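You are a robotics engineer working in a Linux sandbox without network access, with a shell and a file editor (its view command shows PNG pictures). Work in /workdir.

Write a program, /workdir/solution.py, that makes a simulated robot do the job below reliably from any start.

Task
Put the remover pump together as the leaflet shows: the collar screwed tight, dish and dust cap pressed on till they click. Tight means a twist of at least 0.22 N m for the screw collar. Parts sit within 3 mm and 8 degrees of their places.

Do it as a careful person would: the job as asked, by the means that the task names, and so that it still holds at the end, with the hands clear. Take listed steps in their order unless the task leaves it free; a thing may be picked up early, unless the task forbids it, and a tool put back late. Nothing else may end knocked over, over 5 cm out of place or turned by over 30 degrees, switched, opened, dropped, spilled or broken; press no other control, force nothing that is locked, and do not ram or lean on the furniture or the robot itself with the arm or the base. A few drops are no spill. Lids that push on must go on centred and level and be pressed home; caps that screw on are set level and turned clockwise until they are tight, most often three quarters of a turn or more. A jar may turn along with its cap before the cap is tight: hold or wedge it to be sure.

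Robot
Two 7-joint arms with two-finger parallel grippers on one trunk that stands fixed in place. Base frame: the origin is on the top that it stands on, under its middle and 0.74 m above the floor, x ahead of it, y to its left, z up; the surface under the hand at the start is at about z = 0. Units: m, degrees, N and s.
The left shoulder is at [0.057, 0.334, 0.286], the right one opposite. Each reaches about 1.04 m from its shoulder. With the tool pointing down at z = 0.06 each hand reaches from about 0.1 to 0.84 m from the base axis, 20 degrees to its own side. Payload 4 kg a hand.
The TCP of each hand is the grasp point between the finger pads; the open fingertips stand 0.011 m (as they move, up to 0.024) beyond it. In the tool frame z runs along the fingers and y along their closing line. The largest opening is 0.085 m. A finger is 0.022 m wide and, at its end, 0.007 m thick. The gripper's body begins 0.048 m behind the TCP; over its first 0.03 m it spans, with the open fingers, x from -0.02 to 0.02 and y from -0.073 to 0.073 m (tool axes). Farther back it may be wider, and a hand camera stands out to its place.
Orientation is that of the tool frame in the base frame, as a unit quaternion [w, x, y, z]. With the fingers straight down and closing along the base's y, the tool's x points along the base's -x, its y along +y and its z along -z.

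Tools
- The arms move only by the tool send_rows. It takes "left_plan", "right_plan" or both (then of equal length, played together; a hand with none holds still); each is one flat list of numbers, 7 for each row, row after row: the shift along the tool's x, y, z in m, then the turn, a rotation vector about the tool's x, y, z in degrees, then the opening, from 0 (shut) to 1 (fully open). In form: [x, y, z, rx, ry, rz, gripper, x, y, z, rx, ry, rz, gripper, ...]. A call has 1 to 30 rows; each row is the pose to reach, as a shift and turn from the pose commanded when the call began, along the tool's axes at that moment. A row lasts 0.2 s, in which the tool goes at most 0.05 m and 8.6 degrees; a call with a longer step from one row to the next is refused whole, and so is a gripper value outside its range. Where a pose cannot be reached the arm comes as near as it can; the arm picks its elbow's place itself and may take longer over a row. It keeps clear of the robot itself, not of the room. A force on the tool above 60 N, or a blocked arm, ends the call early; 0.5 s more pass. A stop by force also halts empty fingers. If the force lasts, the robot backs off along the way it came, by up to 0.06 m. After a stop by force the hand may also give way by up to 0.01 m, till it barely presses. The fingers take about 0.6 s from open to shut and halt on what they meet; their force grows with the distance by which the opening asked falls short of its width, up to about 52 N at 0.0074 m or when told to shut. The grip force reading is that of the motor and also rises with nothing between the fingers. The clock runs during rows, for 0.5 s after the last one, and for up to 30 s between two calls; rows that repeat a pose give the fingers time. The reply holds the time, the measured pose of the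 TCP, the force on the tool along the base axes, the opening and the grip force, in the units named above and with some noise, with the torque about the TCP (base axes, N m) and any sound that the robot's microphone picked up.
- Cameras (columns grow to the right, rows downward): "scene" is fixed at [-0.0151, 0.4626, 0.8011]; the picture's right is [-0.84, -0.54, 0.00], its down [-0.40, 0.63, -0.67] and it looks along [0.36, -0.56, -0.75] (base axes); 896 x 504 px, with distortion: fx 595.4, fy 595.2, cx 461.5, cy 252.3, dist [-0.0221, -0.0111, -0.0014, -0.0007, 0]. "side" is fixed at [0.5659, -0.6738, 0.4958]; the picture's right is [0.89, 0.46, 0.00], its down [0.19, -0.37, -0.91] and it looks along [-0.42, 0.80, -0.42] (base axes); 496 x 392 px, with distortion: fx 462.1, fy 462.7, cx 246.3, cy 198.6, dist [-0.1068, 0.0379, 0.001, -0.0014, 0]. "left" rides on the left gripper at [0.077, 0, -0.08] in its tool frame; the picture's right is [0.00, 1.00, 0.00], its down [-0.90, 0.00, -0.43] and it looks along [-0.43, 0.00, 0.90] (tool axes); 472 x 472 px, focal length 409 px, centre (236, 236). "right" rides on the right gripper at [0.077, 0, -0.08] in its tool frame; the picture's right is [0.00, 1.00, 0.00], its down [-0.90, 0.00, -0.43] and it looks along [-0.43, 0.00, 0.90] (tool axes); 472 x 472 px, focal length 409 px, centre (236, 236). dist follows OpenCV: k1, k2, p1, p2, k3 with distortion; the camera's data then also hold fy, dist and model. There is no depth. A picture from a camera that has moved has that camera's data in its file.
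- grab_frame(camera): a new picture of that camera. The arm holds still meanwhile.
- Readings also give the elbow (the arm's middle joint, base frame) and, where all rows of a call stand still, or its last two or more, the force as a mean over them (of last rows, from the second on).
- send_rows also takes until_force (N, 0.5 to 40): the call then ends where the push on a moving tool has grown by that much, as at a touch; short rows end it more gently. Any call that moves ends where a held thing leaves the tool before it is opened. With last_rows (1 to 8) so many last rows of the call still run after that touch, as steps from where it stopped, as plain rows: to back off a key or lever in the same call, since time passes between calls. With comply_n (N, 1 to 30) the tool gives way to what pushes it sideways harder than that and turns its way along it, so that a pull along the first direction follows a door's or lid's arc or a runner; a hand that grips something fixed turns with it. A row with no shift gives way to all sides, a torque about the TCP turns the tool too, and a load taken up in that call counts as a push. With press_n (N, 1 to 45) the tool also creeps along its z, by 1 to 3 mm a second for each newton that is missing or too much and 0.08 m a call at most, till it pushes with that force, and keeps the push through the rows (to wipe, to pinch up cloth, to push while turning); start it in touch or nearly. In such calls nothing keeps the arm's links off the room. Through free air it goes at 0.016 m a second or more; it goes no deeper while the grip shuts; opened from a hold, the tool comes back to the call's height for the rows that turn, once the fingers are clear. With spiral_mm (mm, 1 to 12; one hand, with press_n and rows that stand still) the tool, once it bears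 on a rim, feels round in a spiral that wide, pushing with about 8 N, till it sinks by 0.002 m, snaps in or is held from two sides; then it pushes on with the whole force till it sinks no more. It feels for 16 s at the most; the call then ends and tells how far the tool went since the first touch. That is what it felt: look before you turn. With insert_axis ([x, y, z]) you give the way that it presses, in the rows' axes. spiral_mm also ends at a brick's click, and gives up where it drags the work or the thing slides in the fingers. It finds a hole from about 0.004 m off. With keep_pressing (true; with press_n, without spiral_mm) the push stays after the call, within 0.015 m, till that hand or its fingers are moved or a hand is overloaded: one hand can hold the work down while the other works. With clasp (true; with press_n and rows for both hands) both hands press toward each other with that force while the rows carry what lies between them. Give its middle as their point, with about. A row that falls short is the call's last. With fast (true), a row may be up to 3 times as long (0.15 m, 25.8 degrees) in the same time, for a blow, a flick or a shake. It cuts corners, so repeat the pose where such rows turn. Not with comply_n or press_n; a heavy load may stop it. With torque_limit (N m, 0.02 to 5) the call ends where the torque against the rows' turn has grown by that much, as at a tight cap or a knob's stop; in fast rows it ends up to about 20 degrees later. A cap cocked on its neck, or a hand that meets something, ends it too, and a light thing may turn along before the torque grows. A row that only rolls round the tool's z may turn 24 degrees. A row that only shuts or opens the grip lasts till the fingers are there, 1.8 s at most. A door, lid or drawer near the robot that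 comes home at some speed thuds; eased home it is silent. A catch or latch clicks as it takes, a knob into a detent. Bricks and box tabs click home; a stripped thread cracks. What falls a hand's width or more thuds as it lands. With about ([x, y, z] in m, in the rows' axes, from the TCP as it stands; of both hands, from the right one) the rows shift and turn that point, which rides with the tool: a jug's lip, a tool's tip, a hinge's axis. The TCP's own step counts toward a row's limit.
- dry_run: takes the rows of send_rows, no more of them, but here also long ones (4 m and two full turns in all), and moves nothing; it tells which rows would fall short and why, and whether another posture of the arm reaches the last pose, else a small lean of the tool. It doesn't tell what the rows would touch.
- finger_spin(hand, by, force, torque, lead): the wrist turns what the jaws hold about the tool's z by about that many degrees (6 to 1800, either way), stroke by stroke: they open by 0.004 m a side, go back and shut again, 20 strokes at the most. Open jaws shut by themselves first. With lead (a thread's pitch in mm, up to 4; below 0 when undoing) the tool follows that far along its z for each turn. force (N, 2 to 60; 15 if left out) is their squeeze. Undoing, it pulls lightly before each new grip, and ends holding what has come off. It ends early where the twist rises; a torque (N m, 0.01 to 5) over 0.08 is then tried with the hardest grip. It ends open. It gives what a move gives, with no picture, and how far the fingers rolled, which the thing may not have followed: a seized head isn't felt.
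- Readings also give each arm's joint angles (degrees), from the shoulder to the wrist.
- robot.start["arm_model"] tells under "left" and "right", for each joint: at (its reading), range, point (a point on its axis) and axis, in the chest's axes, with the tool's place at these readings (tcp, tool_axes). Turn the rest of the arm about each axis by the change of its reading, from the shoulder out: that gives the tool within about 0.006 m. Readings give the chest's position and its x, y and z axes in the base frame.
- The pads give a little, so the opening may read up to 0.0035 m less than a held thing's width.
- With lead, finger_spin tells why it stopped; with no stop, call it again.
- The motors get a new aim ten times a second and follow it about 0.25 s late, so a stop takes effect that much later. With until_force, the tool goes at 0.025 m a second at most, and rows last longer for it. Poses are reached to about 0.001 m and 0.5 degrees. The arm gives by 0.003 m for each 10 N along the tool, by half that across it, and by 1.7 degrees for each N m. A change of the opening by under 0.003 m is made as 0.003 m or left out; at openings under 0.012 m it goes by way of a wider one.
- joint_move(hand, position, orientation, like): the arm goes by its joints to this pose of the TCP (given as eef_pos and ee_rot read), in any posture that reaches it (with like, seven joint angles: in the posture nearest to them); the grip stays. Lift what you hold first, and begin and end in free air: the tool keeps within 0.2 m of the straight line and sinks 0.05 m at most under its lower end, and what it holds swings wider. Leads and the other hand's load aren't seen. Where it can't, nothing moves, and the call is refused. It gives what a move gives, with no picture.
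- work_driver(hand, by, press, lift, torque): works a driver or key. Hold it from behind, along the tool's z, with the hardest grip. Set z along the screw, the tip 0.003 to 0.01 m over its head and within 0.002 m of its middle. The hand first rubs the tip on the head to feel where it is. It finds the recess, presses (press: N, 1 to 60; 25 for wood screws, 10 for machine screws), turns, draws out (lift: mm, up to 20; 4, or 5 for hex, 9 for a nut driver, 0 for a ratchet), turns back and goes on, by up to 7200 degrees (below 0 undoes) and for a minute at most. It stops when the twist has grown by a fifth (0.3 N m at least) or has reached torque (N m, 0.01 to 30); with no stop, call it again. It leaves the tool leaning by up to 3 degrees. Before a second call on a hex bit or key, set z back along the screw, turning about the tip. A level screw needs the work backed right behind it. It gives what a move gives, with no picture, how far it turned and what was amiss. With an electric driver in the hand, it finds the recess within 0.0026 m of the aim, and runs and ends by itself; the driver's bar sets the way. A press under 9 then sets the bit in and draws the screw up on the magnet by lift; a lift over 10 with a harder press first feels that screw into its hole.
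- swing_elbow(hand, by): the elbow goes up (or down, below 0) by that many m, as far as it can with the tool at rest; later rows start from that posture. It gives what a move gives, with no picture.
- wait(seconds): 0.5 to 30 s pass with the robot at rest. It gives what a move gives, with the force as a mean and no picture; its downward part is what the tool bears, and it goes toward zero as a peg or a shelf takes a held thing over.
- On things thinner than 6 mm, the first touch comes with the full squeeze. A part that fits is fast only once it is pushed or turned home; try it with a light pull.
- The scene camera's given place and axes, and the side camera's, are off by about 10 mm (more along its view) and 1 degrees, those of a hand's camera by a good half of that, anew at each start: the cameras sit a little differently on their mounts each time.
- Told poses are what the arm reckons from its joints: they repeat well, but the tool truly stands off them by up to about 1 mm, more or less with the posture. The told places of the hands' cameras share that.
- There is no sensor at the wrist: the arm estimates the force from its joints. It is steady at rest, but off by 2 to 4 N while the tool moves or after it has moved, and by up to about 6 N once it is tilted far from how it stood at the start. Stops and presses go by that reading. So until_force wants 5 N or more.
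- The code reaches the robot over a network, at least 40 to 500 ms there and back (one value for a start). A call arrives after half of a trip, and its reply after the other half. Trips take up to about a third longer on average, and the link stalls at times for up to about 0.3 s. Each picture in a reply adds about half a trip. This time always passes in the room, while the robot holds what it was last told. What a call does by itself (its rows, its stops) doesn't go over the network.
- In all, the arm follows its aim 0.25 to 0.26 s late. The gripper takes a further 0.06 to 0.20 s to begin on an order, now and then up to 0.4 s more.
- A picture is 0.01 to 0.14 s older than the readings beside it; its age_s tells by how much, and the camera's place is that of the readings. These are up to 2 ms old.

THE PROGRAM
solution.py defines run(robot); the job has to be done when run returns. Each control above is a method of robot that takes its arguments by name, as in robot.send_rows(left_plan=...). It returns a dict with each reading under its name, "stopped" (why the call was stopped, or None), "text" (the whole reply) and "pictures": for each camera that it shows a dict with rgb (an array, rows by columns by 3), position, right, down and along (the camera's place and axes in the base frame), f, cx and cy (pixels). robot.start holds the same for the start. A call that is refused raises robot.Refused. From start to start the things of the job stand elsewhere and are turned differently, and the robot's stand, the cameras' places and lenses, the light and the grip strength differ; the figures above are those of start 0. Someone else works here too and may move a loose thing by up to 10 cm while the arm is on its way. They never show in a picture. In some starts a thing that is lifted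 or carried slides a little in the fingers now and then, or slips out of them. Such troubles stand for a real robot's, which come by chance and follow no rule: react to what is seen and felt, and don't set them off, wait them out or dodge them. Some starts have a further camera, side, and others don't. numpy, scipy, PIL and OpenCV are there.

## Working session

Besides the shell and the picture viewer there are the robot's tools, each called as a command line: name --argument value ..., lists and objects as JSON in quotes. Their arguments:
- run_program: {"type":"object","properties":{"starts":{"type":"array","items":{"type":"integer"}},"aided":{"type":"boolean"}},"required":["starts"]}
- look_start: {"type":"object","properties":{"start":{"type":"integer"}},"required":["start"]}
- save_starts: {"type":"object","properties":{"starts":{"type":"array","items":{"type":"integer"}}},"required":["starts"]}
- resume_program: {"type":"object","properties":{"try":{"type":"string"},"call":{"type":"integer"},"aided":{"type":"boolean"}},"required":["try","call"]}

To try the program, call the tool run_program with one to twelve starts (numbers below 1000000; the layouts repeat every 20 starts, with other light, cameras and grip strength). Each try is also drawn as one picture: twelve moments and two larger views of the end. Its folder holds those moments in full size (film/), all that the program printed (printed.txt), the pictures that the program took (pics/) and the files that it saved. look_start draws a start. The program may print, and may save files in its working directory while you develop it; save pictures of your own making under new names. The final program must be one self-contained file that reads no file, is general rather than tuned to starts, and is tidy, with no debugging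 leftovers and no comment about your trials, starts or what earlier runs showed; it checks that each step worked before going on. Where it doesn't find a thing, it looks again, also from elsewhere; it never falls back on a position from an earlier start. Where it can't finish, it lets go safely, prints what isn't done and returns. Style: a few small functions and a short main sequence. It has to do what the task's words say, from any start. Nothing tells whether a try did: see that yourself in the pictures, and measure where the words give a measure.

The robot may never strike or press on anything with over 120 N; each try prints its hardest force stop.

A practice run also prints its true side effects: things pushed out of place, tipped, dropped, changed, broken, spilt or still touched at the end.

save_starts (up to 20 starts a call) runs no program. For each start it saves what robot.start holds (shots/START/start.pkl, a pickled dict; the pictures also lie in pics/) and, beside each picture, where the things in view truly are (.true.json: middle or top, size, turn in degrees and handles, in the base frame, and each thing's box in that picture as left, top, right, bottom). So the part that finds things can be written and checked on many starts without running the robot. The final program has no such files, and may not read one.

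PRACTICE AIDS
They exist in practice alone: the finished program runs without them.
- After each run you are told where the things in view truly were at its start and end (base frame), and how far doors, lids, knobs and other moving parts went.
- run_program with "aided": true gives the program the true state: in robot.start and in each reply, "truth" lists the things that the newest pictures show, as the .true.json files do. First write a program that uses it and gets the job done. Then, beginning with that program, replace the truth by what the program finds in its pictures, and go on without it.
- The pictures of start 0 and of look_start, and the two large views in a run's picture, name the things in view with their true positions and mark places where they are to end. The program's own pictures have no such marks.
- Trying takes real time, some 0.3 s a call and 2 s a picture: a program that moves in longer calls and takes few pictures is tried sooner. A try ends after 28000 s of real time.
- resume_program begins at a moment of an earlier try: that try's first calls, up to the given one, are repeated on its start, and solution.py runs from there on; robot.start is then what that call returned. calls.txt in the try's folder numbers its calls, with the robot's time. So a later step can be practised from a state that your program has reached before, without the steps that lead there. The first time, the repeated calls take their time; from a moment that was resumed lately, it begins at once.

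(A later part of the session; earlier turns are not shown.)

View /workdir/v/sc0.png

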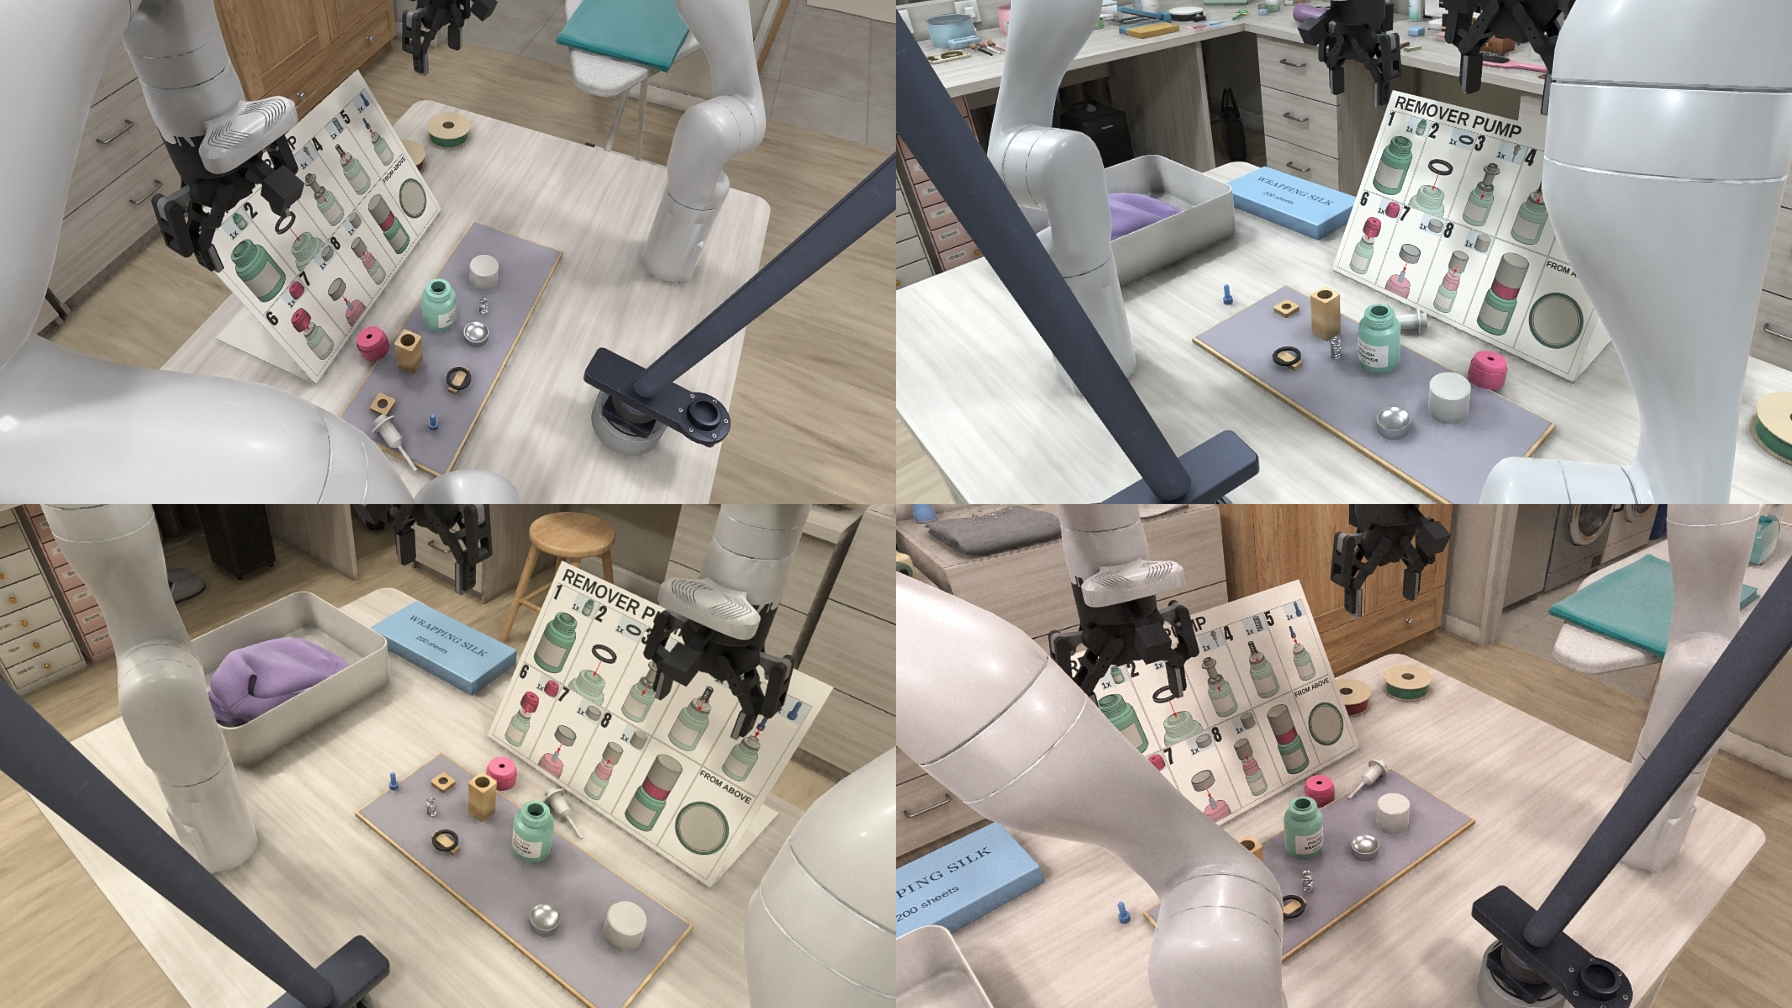

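View /workdir/v/sc4.png

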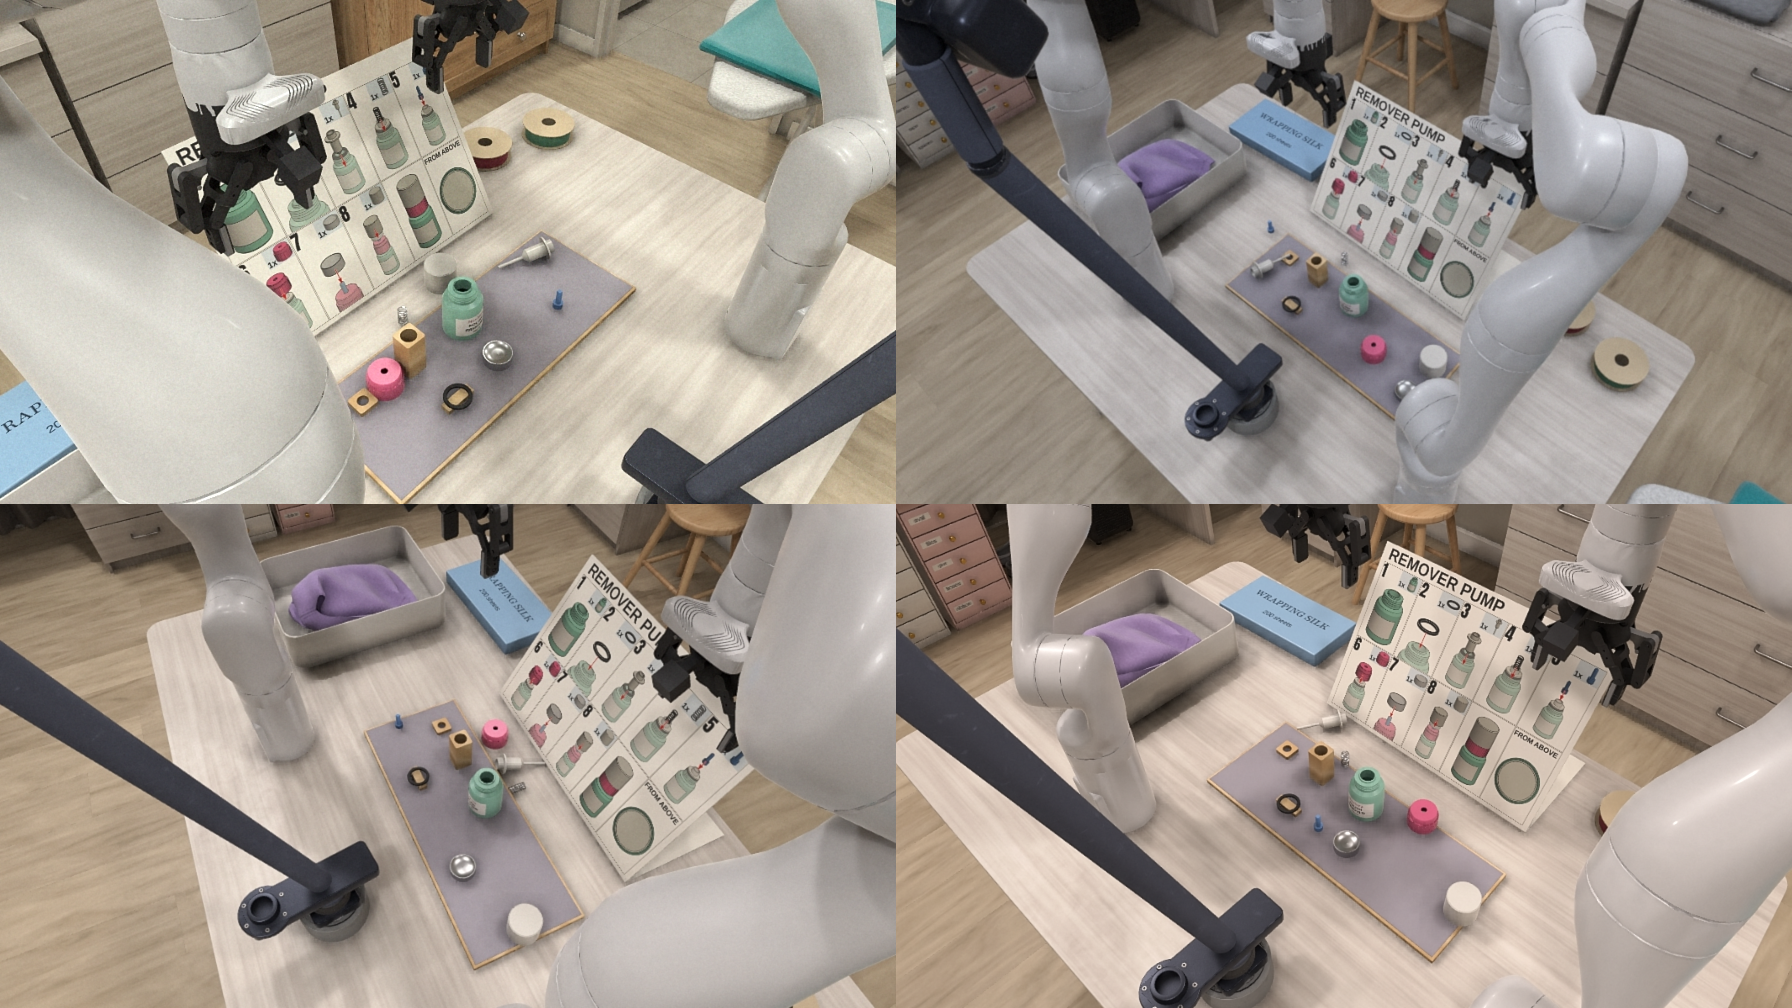

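View /workdir/v/sc8.png

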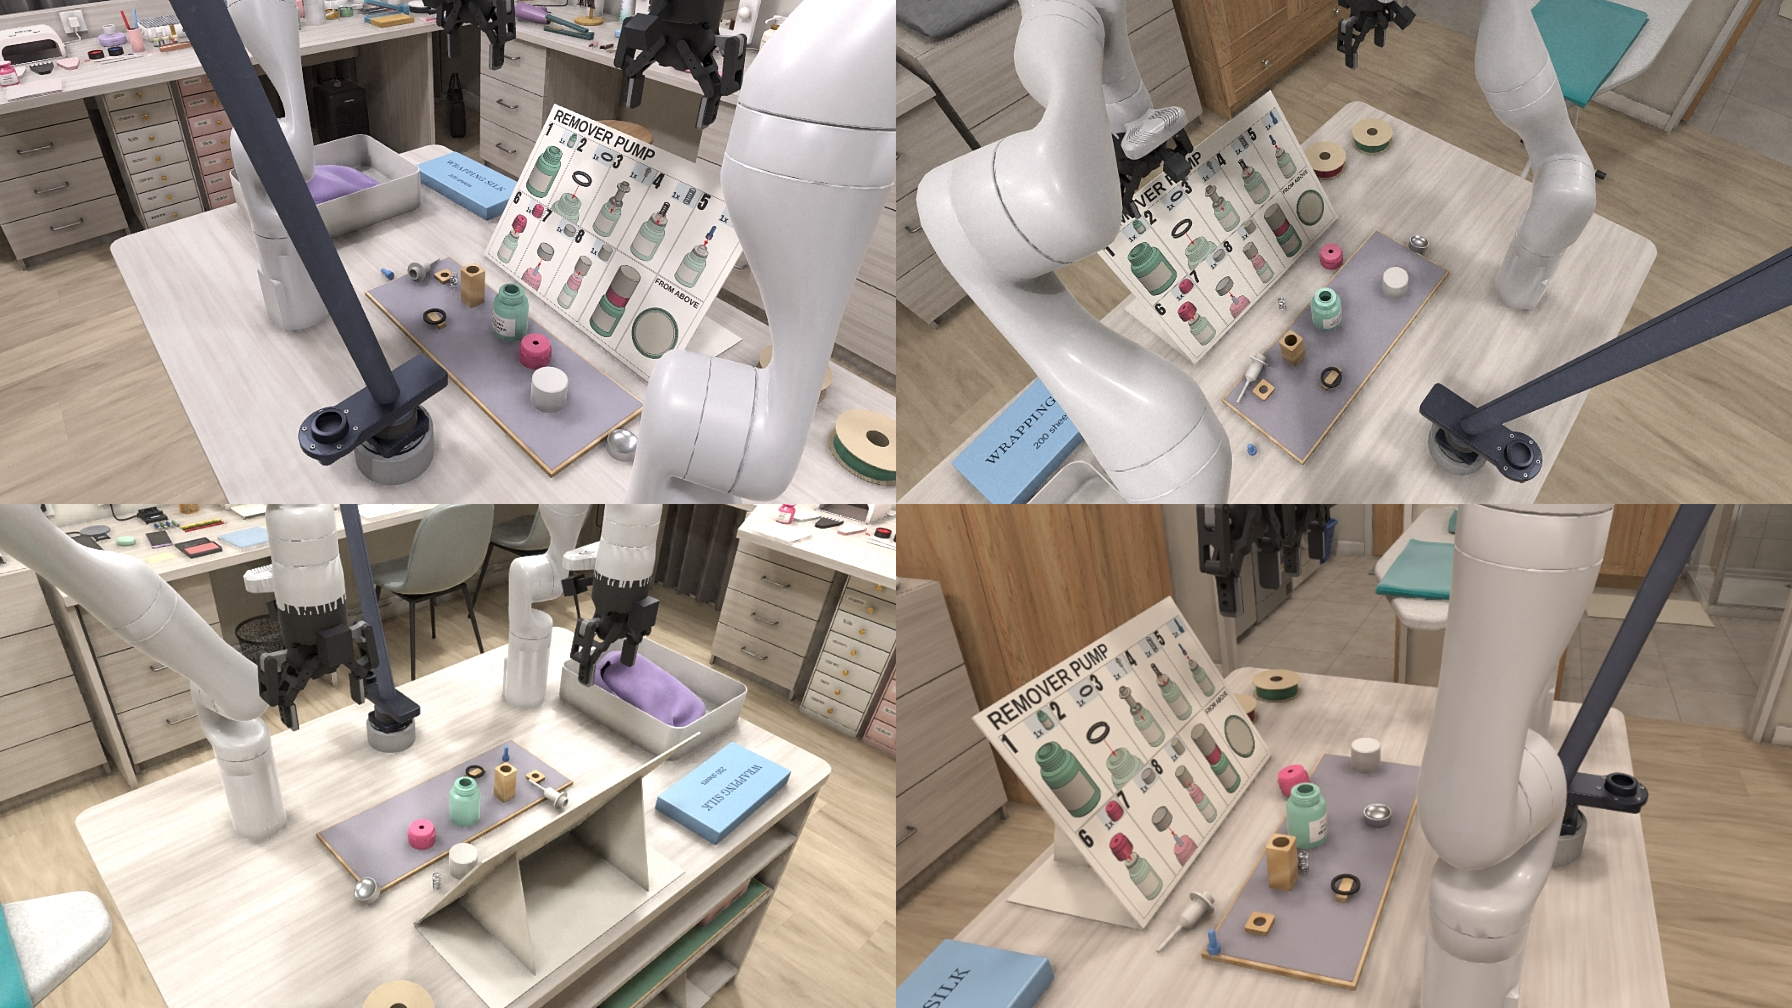

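View /workdir/v/sc12.png

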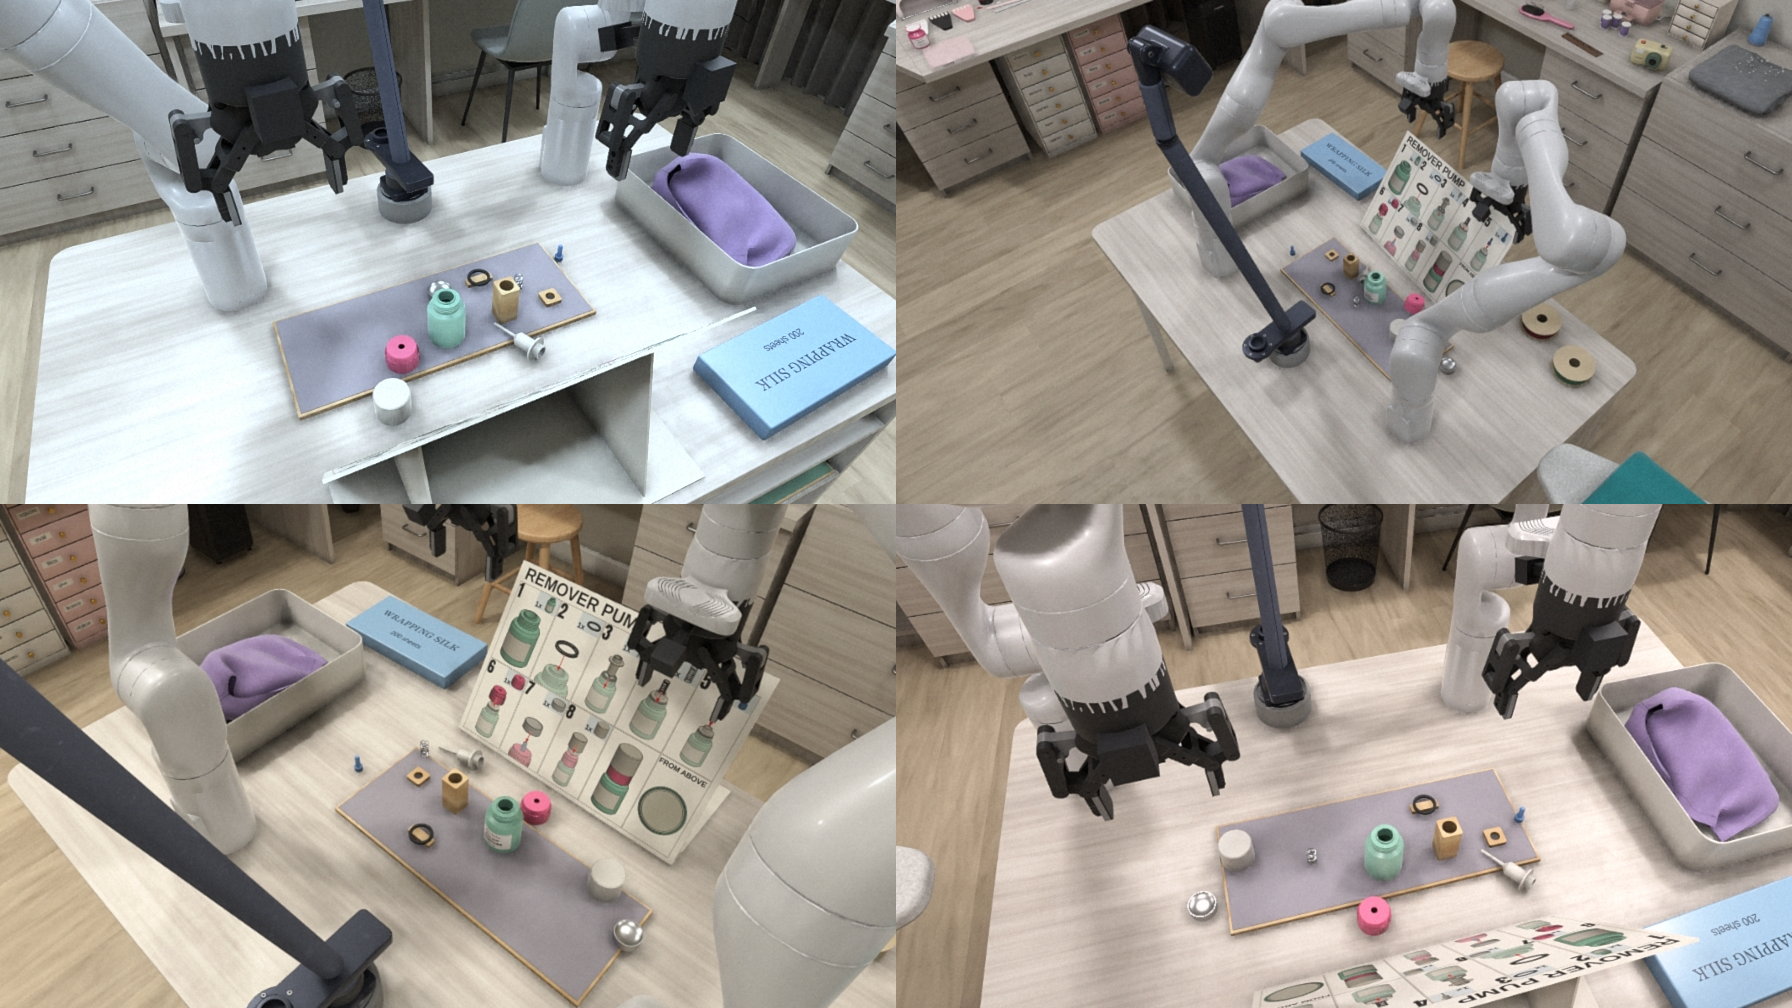

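View /workdir/v/sc16.png

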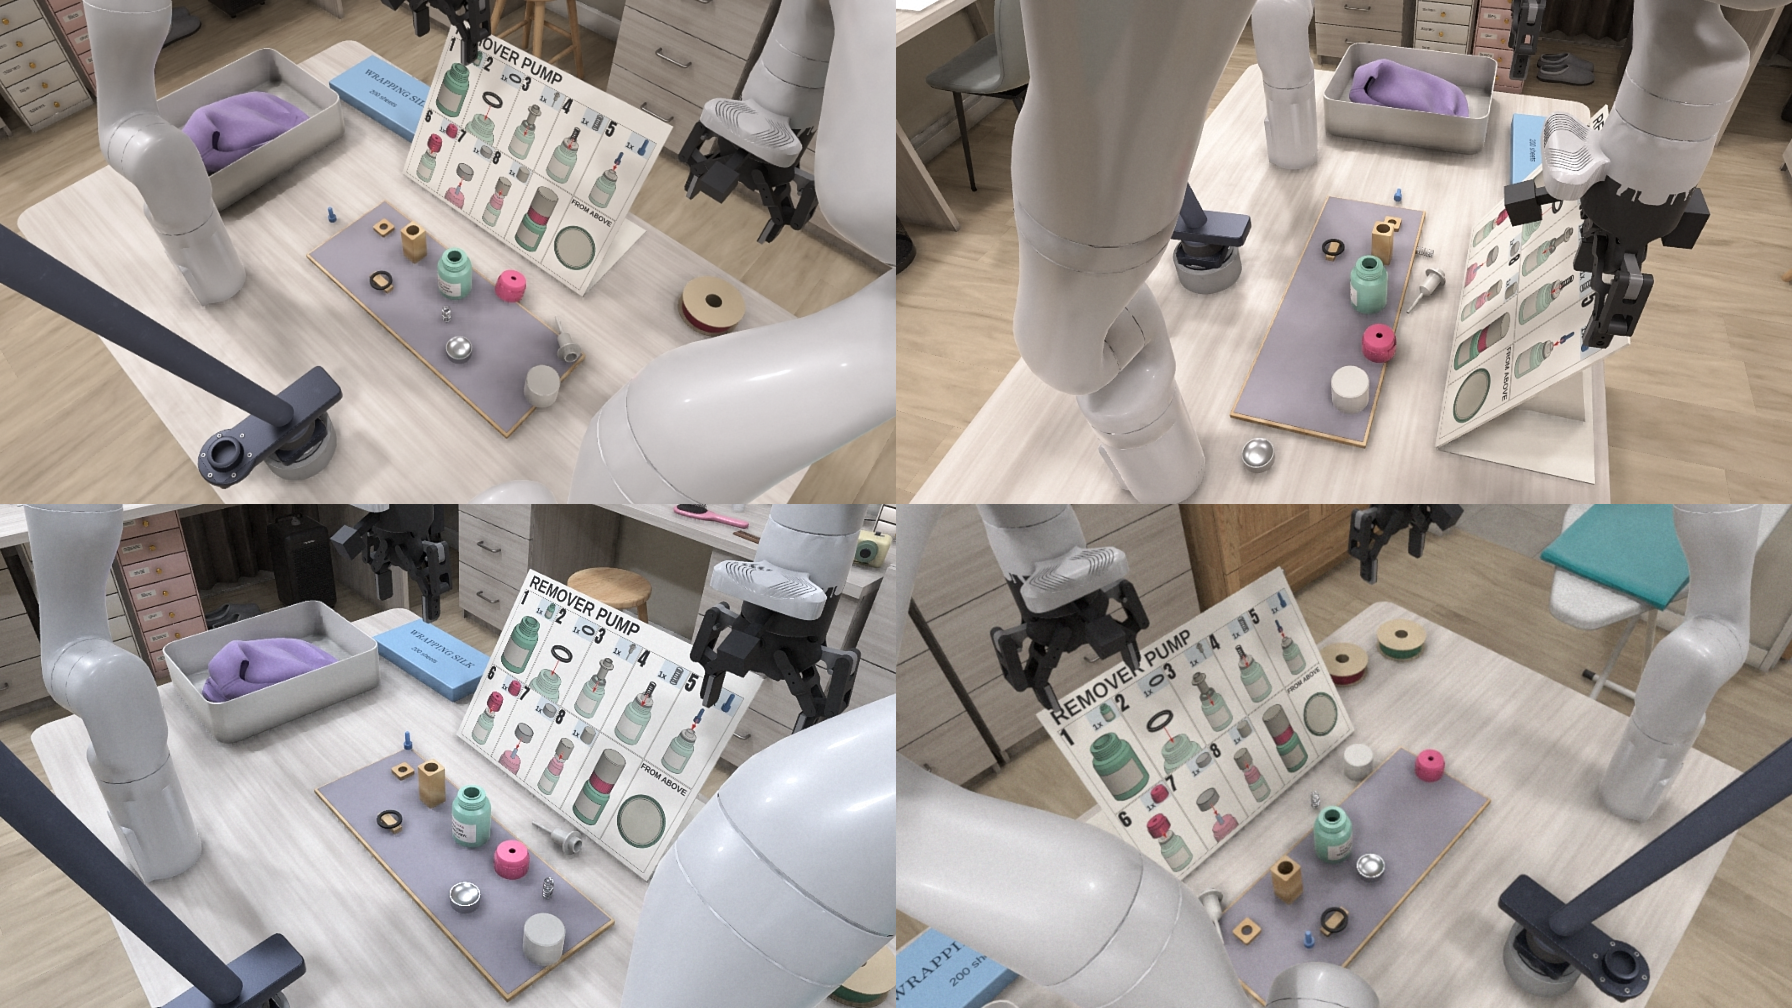

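```bash
mkdir -p /workdir/dev && cd /workdir && cat > dev/base0.py <<'EOF'
import numpy as np, cv2, pickle, json
from scipy.spatial.transform import Rotation as Rot

def unit(v):
    v=np.asarray(v,float); return v/np.linalg.norm(v)
def quatR(q): return Rot.from_quat([q[1],q[2],q[3],q[0]]).as_matrix()
def Rquat(R):
    q=Rot.from_matrix(R).as_quat(); return [float(q[3]),float(q[0]),float(q[1]),float(q[2])]
def turn(axis,deg): return Rot.from_rotvec(unit(axis)*np.radians(deg)).as_matrix()
DOWN=np.diag([-1.,1,-1])
def down(yaw=0,pitch=0):
    # pitch>0: fingers lean away from the camera side (forward at yaw 0)
    return turn([0,0,1],yaw)@turn([0,1,0],-pitch)@DOWN
CAM_P=np.array([.077,0,-.08]); CAM_A=unit([-.43,0,.9027])
class Bot:
    def __init__(s,robot):
        s.r=robot; s.last=robot.start; s.grip={h:min(1,robot.start[h+'_grip_width']/.085) for h in('left','right')}; s.log=[]
    def pose(s,h): return np.array(s.last[h+'_eef_pos']),quatR(s.last[h+'_ee_rot'])
    def call(s,name,**kw):
        o=getattr(s.r,name)(**kw); 
        if 'left_eef_pos' in o: s.last=o
        return o
    def move(s,h,p,R=None,grip=None,step=.04,dstep=8,**kw):
        for it in range(6):
            p0,R0=s.pose(h)
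            if R is None: R=R0
            if grip is not None: s.grip[h]=grip
            d=R0.T@(np.asarray(p)-p0); rv=np.degrees(Rot.from_matrix(R0.T@R).as_rotvec())
            n=max(1,int(np.ceil(max(np.linalg.norm(d)/step,np.linalg.norm(rv)/dstep))))
            rows=[]
            for i in range(1,min(n,30)+1): rows+=[*(d*i/n),*(rv*i/n),s.grip[h]]
            o=s.call('send_rows',**{h+'_plan':[float(x) for x in rows]},**kw)
            if n<=30 or o['stopped']: break
        p1,R1=s.pose(h)
        print(h,'move',np.round(p,4),'err',np.round((p1-p)*1e3,1),round(np.degrees(Rot.from_matrix(R1.T@R).magnitude()),2),o['stopped'],list(o.get('pictures',{})), o['time'])
        return o
    def look(s,h,target,dist,yaw,pitch):
        R=down(yaw,pitch); return s.move(h,np.asarray(target)-R@(CAM_P+CAM_A*dist),R)
    def shot(s,cam,name=None):
        o=s.call('grab_frame',camera=cam); s.log.append(o)
        if name: cv2.imwrite(name+'.png',o['pictures'][cam]['rgb'][...,::-1])
        return o
EOF
cat > dev/e1.py <<'EOF'
def run(robot):
    b=Bot(robot)
    T={t['name']:t for t in robot.start['truth']} if isinstance(robot.start['truth'],list) else None
    print(robot.start['truth'])
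    print([x for x in dir(robot) if not x.startswith('_')])
    b.move('right',[.35,-.3,.36],down())
    k=0
    for y in (.13,.03):
        for z,x in ((.18,.545),(.07,.48)):
            R=down(0,25); tgt=np.array([x,y,z])
            o=b.look('left',tgt,.23,0,22); 
            if k==0: print(o['text'], list(o))
            o=b.shot('left',f'leaf{k}'); k+=1
    print(o['text'], list(o))
    b.move('left',[.3,.25,.33],down())
    for y in (-.05,-.13):
        for z,x in ((.18,.565),(.07,.5)):
            o=b.look('right',[x,y,z],.23,0,22); b.shot('right',f'leaf{k}'); k+=1
    b.move('right',[.35,-.3,.36],down())
    pickle.dump(b.log,open('log.pkl','wb'))
EOF
cat dev/base0.py dev/e1.py > solution.py
```

```text
(no output)
```

run_program --starts '[0]' --aided true

```text
start 0: the program ran to its end; ended at 21 s after 19 calls; force stops 0; side effects: none; picture: runs/002_start0/film.png
truly, at the start (base frame, m): neck seal middle [0.236, 0.081, 0.02], turned -83.0 degrees; pump barrel middle [0.25, 0.212, 0.019], turned 69.0 degrees; coil spring middle [0.274, -0.05, 0.024], turned 60.0 degrees; pump plunger middle [0.226, 0.16, 0.026], turned -83.0 degrees; screw collar middle [0.381, 0.103, 0.021], turned 92.0 degrees; pump dish middle [0.256, 0.0, 0.018], turned 13.0 degrees; dust cap middle [0.309, -0.107, 0.03], turned 167.0 degrees; ribbon reel middle [0.618, -0.286, 0.015], turned 7.0 degrees; remover pump leaflet middle [0.538, 0.005, 0.133], turned -82.0 degrees; ribbon reel middle [0.594, -0.42, 0.015], turned 7.0 degrees; pump bottle middle [0.326, 0.001, 0.051], turned -83.0 degrees; wrapping paper pack middle [0.522, 0.458, 0.016], turned -80.0 degrees; small work board middle [0.286, -0.004, 0.037], turned -83.0 degrees
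truly, at the end (base frame, m): neck seal middle [0.236, 0.081, 0.02], turned -83.0 degrees; pump barrel middle [0.25, 0.212, 0.019], turned 69.0 degrees; coil spring middle [0.274, -0.05, 0.024], turned 60.0 degrees; pump plunger middle [0.226, 0.16, 0.026], turned -83.0 degrees; screw collar middle [0.381, 0.103, 0.021], turned 92.0 degrees; pump dish middle [0.256, 0.0, 0.018], turned 13.0 degrees; dust cap middle [0.309, -0.107, 0.03], turned 167.0 degrees; pump bottle middle [0.326, 0.001, 0.051], turned -83.0 degrees; small work board middle [0.286, -0.004, 0.037], turned -83.0 degrees; remover pump leaflet middle [0.538, 0.005, 0.133], turned -82.0 degrees; purple shorts middle [0.204, 0.539, 0.038], its own corners (two of the hem, then the upper outer ends) [[0.199, 0.493, 0.005], [0.328, 0.518, 0.005], [0.313, 0.621, 0.01], [0.163, 0.628, 0.006]], the middle of its top edge [0.277, 0.568, 0.005], 18% lying open; washing tub middle [0.224, 0.548, 0.043], turned 7.0 degrees; wrapping paper pack middle [0.522, 0.458, 0.016], turned -80.0 degrees; ribbon reel middle [0.618, -0.286, 0.015], turned 7.0 degrees; ribbon reel middle [0.594, -0.42, 0.015], turned 7.0 degrees
 'foot_top_z': [0.0, 0.029]}, {'name': 'pump bottle', 'centre': [0.326, 0.001, 0.051], 'size': [0.054, 0.054, 0.081], 'yaw': -83.0, 'tilt': 0, 'foot_top_z': [0.01, 0.091]}, {'name': 'wrapping paper pack', 'centre': [0.522, 0.458, 0.016], 'size': [0.26, 0.13, 0.032], 'yaw': -80.0, 'tilt': 0, 'foot_top_z': [0.0, 0.032]}, {'name': 'small work board', 'centre': [0.286, -0.004, 0.037], 'size': [0.46, 0.18, 0.074], 'yaw': -83.0, 'tilt': 0, 'foot_top_z': [0.0, 0.074]}]
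['Refused', 'start']
right move [ 0.35 -0.3   0.36] err [ 0.2  0.5 -0.1] 0.2 None [] 2.0
left move [0.4769 0.13   0.2901] err [-0.3 -0.2  0.5] 0.42 None [] 3.4
time: 3.4
left_eef_pos: [0.4766, 0.1298, 0.2906]
left_ee_rot: [0.189, -0.001, 0.982, 0.003]
left_force: [-2.1, -0.5, 0.9]
left_moment: [0.08, -0.01, -0.02]
left_grip_width: 0.0851
left_grip_force: 0.0
left_joint angles: [-19.8, 27.9, -77.6, 101.3, 50.1, 66.4, 107.8]
left_elbow: [0.2371, 0.4051, 0.6611]
right_eef_pos: [0.3506, -0.2995, 0.36]
right_ee_rot: [0.001, 0.001, 1.0, 0.001]
right_force: [1.1, 0.2, -0.4]
right_moment: [0.08, 0.24, 0.07]
right_grip_width: 0.0851
right_grip_force: 0.0
right_joint angles: [-89.6, 7.4, -101.9, 98.0, 7.2, 83.5, 166.6]
right_elbow: [0.047, -0.3779, 0.704]
left joints allow a turn about the tool's z of: [80.0, -310.0]
chest position: [-0.0001, 0.0, 0.2858]
chest axes: [[1.0, 0.0, 0.0], [0.0, 1.0, 0.0], [0.0, 0.0, 1.0]] ['stopped', 'text', 'time', 'left_eef_pos', 'left_ee_rot', 'left_force', 'left_moment', 'left_grip_width', 'left_grip_force', 'left_joint angles', 'left_elbow', 'right_eef_pos', 'right_ee_rot', 'right_force', 'right_moment', 'right_grip_width', 'right_grip_force', 'right_joint angles', 'right_elbow', "left joints allow a turn about the tool's z of", 'chest position', 'chest axes', 'truth', 'pictures']
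left move [0.4119 0.13   0.1801] err [ 0.4 -0.6 -0.7] 0.45 None [] 5.0
left move [0.4769 0.03   0.2901] err [0.8 0.5 0.6] 0.31 None [] 6.9
left move [0.4119 0.03   0.1801] err [-0.8  0.4 -0.1] 0.36 None [] 8.6
taken ['stopped', 'text', 'taken', 'truth', 'pictures']
left move [0.3  0.25 0.33] err [ 0.2  0.4 -1.3] 0.62 None [] 10.9
right move [ 0.4969 -0.05    0.2901] err [-0.6  0.4 -1.9] 0.52 None [] 13.4
right move [ 0.4319 -0.05    0.1801] err [-1.   0.   1.3] 0.12 None [] 15.0
right move [ 0.4969 -0.13    0.2901] err [ 0.7 -1.1  0.1] 0.44 None [] 16.7
right move [ 0.4319 -0.13    0.1801] err [-1.1  0.  -0.5] 0.22 None [] 18.4
right move [ 0.35 -0.3   0.36] err [ 1.7 -0.5  0.6] 0.49 None [] 20.6
```

```bash
cd /workdir; ls -R runs | head -60; cat runs/002_start0/calls.txt; python3 -c "
import cv2,numpy as np,glob
d='runs/002_start0/'
f=sorted(glob.glob(d+'**/leaf*.png',recursive=True)); print(f)
im=[cv2.imread(x)[::-1,::-1] for x in f]
cv2.imwrite('v/a.png',np.vstack([np.hstack(im[0::2]),np.hstack(im[1::2])]))
"
```

```text
runs:
002_start0

runs/002_start0:
calls.txt
film
film.png
leaf0.png
leaf1.png
leaf2.png
leaf3.png
leaf4.png
leaf5.png
leaf6.png
leaf7.png
log.pkl
pics
printed.txt
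solution.py

runs/002_start0/film:
00_0s.png
01_0s.png
02_5s.png
03_5s.png
04_5s.png
05_11s.png
06_11s.png
07_17s.png
08_17s.png
09_17s.png
10_21s.png
11_21s.png

runs/002_start0/pics:
000_left.json
000_left.png
000_right.json
000_right.png
000_scene.json
000_scene.png
000_side.json
000_side.png
003_left.json
003_left.png
005_left.json
005_left.png
008_left.json
008_left.png
010_left.json
010_left.png
014_right.json
014_right.png
016_right.json
016_right.png
019_right.json
019_right.png
021_right.json
021_right.png
1 2.0 s send_rows
2 3.4 s send_rows
3 3.5 s grab_frame
4 5.0 s send_rows
5 5.1 s grab_frame
6 6.9 s send_rows
7 7.0 s grab_frame
8 8.6 s send_rows
9 8.7 s grab_frame
10 10.9 s send_rows
11 13.4 s send_rows
12 13.5 s grab_frame
13 15.0 s send_rows
14 15.1 s grab_frame
15 16.7 s send_rows
16 16.8 s grab_frame
17 18.4 s send_rows
18 18.4 s grab_frame
19 20.6 s send_rows
['runs/002_start0/leaf0.png', 'runs/002_start0/leaf1.png', 'runs/002_start0/leaf2.png', 'runs/002_start0/leaf3.png', 'runs/002_start0/leaf4.png', 'runs/002_start0/leaf5.png', 'runs/002_start0/leaf6.png', 'runs/002_start0/leaf7.png']
```

View /workdir/v/a.png

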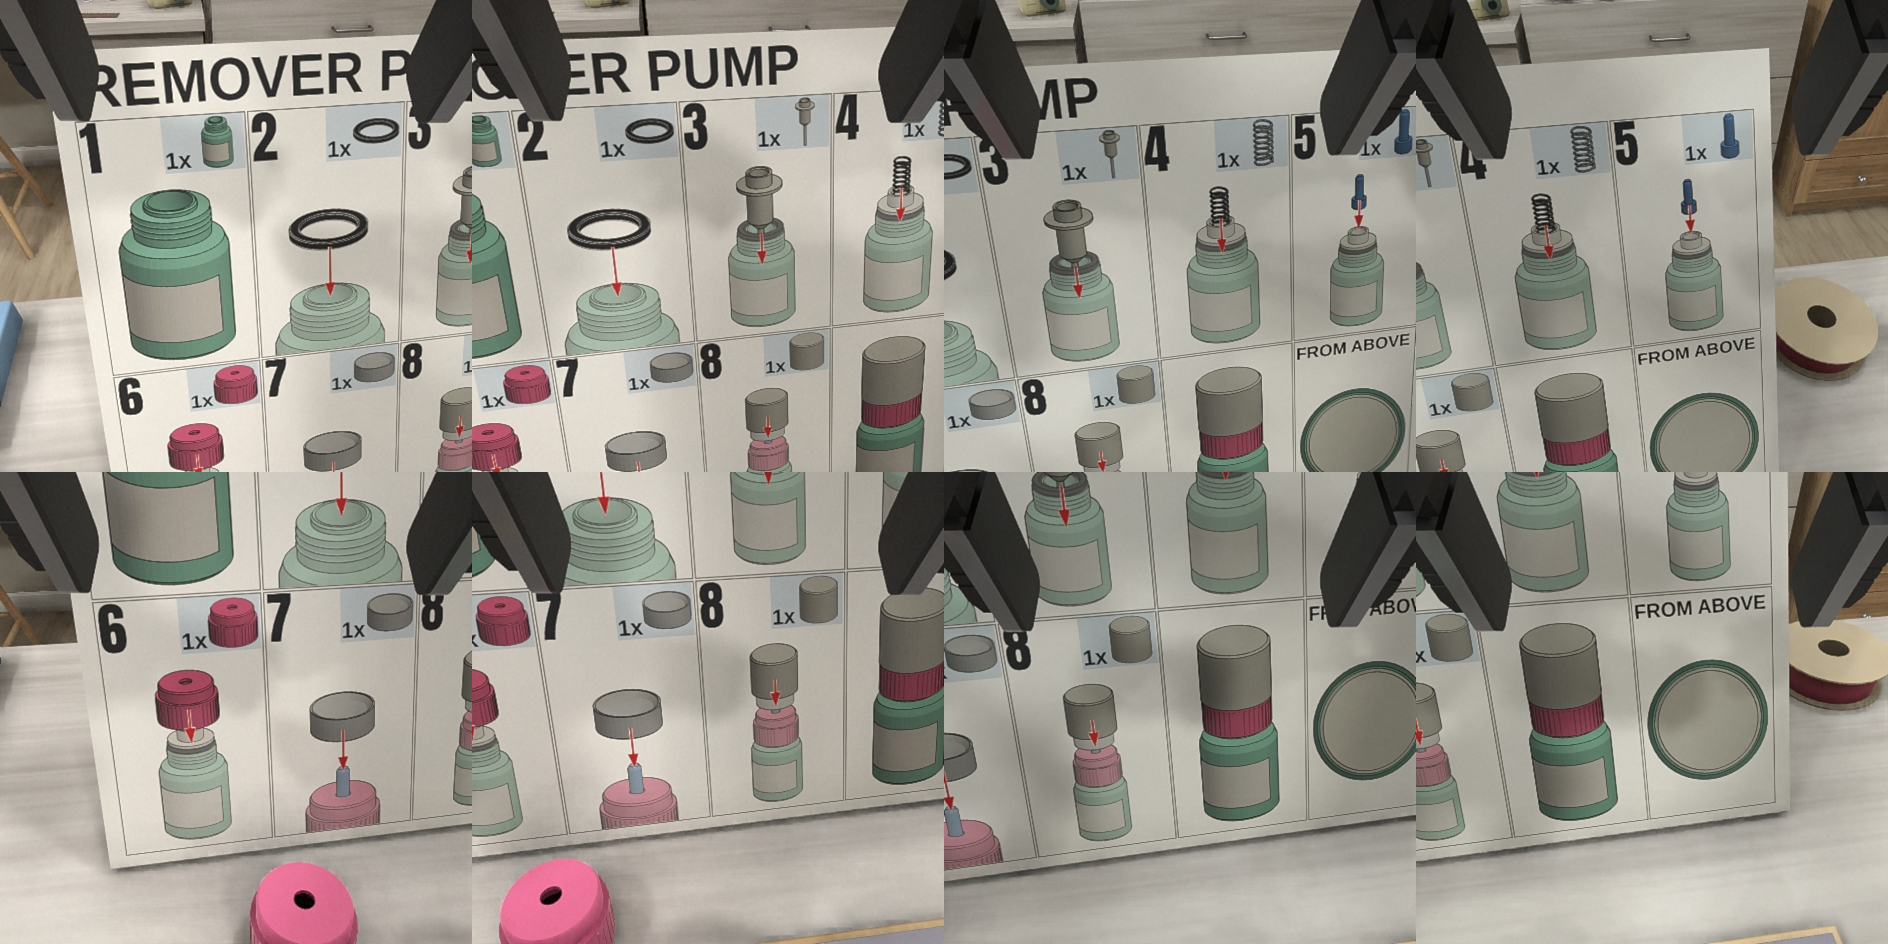

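```bash
cd /workdir; cat > dev/e2.py <<'EOF'
def run(robot):
    b=Bot(robot)
    T={t['name']:np.array(t['centre']) for t in robot.start['truth']}
    b.move('right',[.35,-.35,.3],down())
    def shot(h,name):
        o=b.shot(h,name); o['state']=b.last; o['name']=name
    # overviews
    for k,(y,x) in enumerate(((.2,.28),(.05,.28))):
        b.look('left',[x,y,0],.36,0,-25); shot('left',f'ov{k}')
    for n,s in (('pump barrel','barrel'),('pump plunger','plunger'),('neck seal','seal')):
        for k,(yaw,pitch,d) in enumerate(((0,0,.17),(-90,0,.17),(0,-22,.17))):
            b.look('left',T[n],d,yaw,pitch); shot('left',f'{s}{k}')
    b.move('left',[.25,.2,.25],down())
    for k,(yaw,pitch,d) in enumerate(((0,0,.16),(0,-25,.16),(0,35,.16),(-60,50,.16))):
        b.look('left',T['pump bottle']+[0,0,.035],d,yaw,pitch); shot('left',f'bottle{k}')
    b.move('left',[.25,.2,.25],down())
    b.look('left',T['screw collar'],.2,0,0); shot('left','collar0')
    b.move('left',[.3,.3,.3],down())
    for n,s in (('dust cap','cap'),('coil spring','spring'),('pump dish','dish')):
        for k,(yaw,pitch,d) in enumerate(((0,0,.18),(0,30,.18),(0,-22,.2))):
            b.look('right',T[n],d,yaw,pitch); shot('right',f'{s}{k}')
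    b.move('right',[.35,-.3,.36],down())
    pickle.dump(b.log,open('log.pkl','wb'))
EOF
cat dev/base0.py dev/e2.py > solution.py
cat > dev/mont.py <<'EOF'
import sys,cv2,numpy as np,glob,os
# mont.py out cols scale files...
out,cols,sc=sys.argv[1],int(sys.argv[2]),float(sys.argv[3])
ims=[]
for f in sys.argv[4:]:
    im=cv2.imread(f); im=cv2.resize(im,None,fx=sc,fy=sc,interpolation=cv2.INTER_CUBIC if sc>1 else cv2.INTER_AREA)
    cv2.putText(im,os.path.basename(f)[:-4],(4,16),0,.5,(0,0,255),1); ims.append(im)
h=max(i.shape[0] for i in ims); w=max(i.shape[1] for i in ims)
rows=-(-len(ims)//cols); M=np.zeros((rows*h,cols*w,3),np.uint8)
for k,i in enumerate(ims): M[k//cols*h:k//cols*h+i.shape[0],k%cols*w:k%cols*w+i.shape[1]]=i
cv2.imwrite(out,M)
EOF
```

```text
(no output)
```

run_program --starts '[0]' --aided true

```text
start 0: the program ran to its end; ended at 75 s after 55 calls; force stops 0; side effects: none; picture: runs/003_start0/film.png
truly, at the start (base frame, m): neck seal middle [0.236, 0.081, 0.02], turned -83.0 degrees; pump barrel middle [0.25, 0.212, 0.019], turned 69.0 degrees; coil spring middle [0.274, -0.05, 0.024], turned 60.0 degrees; pump plunger middle [0.226, 0.16, 0.026], turned -83.0 degrees; screw collar middle [0.381, 0.103, 0.021], turned 92.0 degrees; pump dish middle [0.256, 0.0, 0.018], turned 13.0 degrees; dust cap middle [0.309, -0.107, 0.03], turned 167.0 degrees; ribbon reel middle [0.618, -0.286, 0.015], turned 7.0 degrees; remover pump leaflet middle [0.538, 0.005, 0.133], turned -82.0 degrees; ribbon reel middle [0.594, -0.42, 0.015], turned 7.0 degrees; pump bottle middle [0.326, 0.001, 0.051], turned -83.0 degrees; wrapping paper pack middle [0.522, 0.458, 0.016], turned -80.0 degrees; small work board middle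 [0.286, -0.004, 0.037], turned -83.0 degrees
truly, at the end (base frame, m): neck seal middle [0.236, 0.081, 0.02], turned -83.0 degrees; pump barrel middle [0.25, 0.212, 0.019], turned 69.0 degrees; coil spring middle [0.274, -0.05, 0.024], turned 60.0 degrees; pump plunger middle [0.226, 0.16, 0.026], turned -83.0 degrees; screw collar middle [0.381, 0.103, 0.021], turned 92.0 degrees; pump dish middle [0.256, 0.0, 0.018], turned 13.0 degrees; dust cap middle [0.309, -0.107, 0.03], turned 167.0 degrees; purple shorts middle [0.204, 0.539, 0.038], its own corners (two of the hem, then the upper outer ends) [[0.199, 0.493, 0.005], [0.328, 0.518, 0.005], [0.313, 0.621, 0.01], [0.163, 0.628, 0.006]], the middle of its top edge [0.277, 0.568, 0.005], 18% lying open; washing tub middle [0.224, 0.548, 0.043], turned 7.0 degrees; pump bottle middle [0.326, 0.001, 0.051], turned -83.0 degrees; wrapping paper pack middle [0.522, 0.458, 0.016], turned -80.0 degrees; small work board middle [0.286, -0.004, 0.037], turned -83.0 degrees; remover pump leaflet middle [0.538, 0.005, 0.133], turned -82.0 degrees; ribbon reel middle [0.618, -0.286, 0.015], turned 7.0 degrees; ribbon reel middle [0.594, -0.42, 0.015], turned 7.0 degrees
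right move [ 0.35 -0.35  0.3 ] err [-0.3  0.6 -0.4] 0.16 None [] 1.9
left move [0.313  0.2    0.2549] err [0.8 0.7 0.2] 0.18 None [] 4.0
left move [0.313  0.05   0.2549] err [ 0.4 -0.9 -0.5] 0.56 None [] 5.5
left move [0.2539 0.212  0.0925] err [-0.9  0.  -1.4] 0.41 None [] 7.5
left move [0.25   0.2081 0.0925] err [-0.2 -0.5  0.6] 0.5 None [] 11.4
left move [0.2811 0.212  0.0857] err [ 0.4  0.  -0.3] 0.35 None [] 14.6
left move [0.2299 0.16   0.0995] err [-0.5 -0.3  0.3] 0.43 None [] 16.1
left move [0.226  0.1561 0.0995] err [ 0.  -0.   0.5] 0.26 None [] 19.4
left move [0.2571 0.16   0.0927] err [-0.1  0.4 -0.2] 0.45 None [] 22.5
left move [0.2399 0.081  0.0935] err [-0.7 -0.5 -0.4] 0.34 None [] 23.9
left move [0.236  0.0771 0.0935] err [0.9 0.7 0.2] 0.18 None [] 27.1
left move [0.2671 0.081  0.0867] err [-0.3 -0.6 -0.3] 0.26 None [] 30.3
left move [0.25 0.2  0.25] err [0.4 0.4 0.4] 0.26 None [] 33.3
left move [0.3342 0.001  0.1504] err [ 0.8 -0.1 -0.9] 0.34 None [] 36.1
left move [0.3607 0.001  0.1409] err [-0.2  0.8  0.9] 0.42 None [] 37.8
left move [0.2957 0.001  0.1435] err [ 0.3 -0.8  0.1] 0.32 None [] 40.8
left move [0.3039 0.0392 0.1337] err [ -4.9 -21.4   5.3] 34.02 None [] 42.7
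left move [0.25 0.2  0.25] err [0.6 0.  0.7] 0.28 None [] 45.2
left move [0.372  0.103  0.1216] err [ 0.3 -0.2 -1.1] 0.16 None [] 47.7
left move [0.3 0.3 0.3] err [-0.3  0.9  0.9] 0.41 None [] 50.2
right move [ 0.3086 -0.107   0.1125] err [0.3 0.3 0.2] 0.26 None [] 52.5
right move [ 0.2674 -0.107   0.1012] err [ 0.2  0.  -0. ] 0.46 None [] 54.8
right move [ 0.3383 -0.107   0.1266] err [ 0.6 -0.7  1. ] 0.54 None [] 57.7
right move [ 0.2736 -0.05    0.1065] err [-0.7  0.7 -1. ] 0.47 None [] 59.2
right move [ 0.2324 -0.05    0.0952] err [ 0.8 -0.8 -0.3] 0.37 None [] 61.1
right move [ 0.3033 -0.05    0.1206] err [-0.3  1.  -0.7] 0.34 None [] 64.4
right move [0.2556 0.     0.1005] err [ 0.3 -0.2  0.9] 0.34 None [] 66.5
right move [0.2144 0.     0.0892] err [ 0.5  0.1 -0.2] 0.34 None [] 68.2
right move [0.2853 0.     0.1146] err [-0.2 -0.6  0.6] 0.47 None [] 70.6
right move [ 0.35 -0.3   0.36] err [ 2.   0.2 -0.7] 0.43 None [] 75.0
```

```bash
cd /workdir; d=runs/003_start0; python3 dev/mont.py v/a.png 4 1 $d/ov?.png $d/barrel?.png $d/plunger?.png $d/seal?.png $d/collar0.png; python3 dev/mont.py v/b.png 4 1 $d/bottle?.png $d/cap[01].png $d/spring?.png $d/dish?.png
```

```text
(no output)
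```

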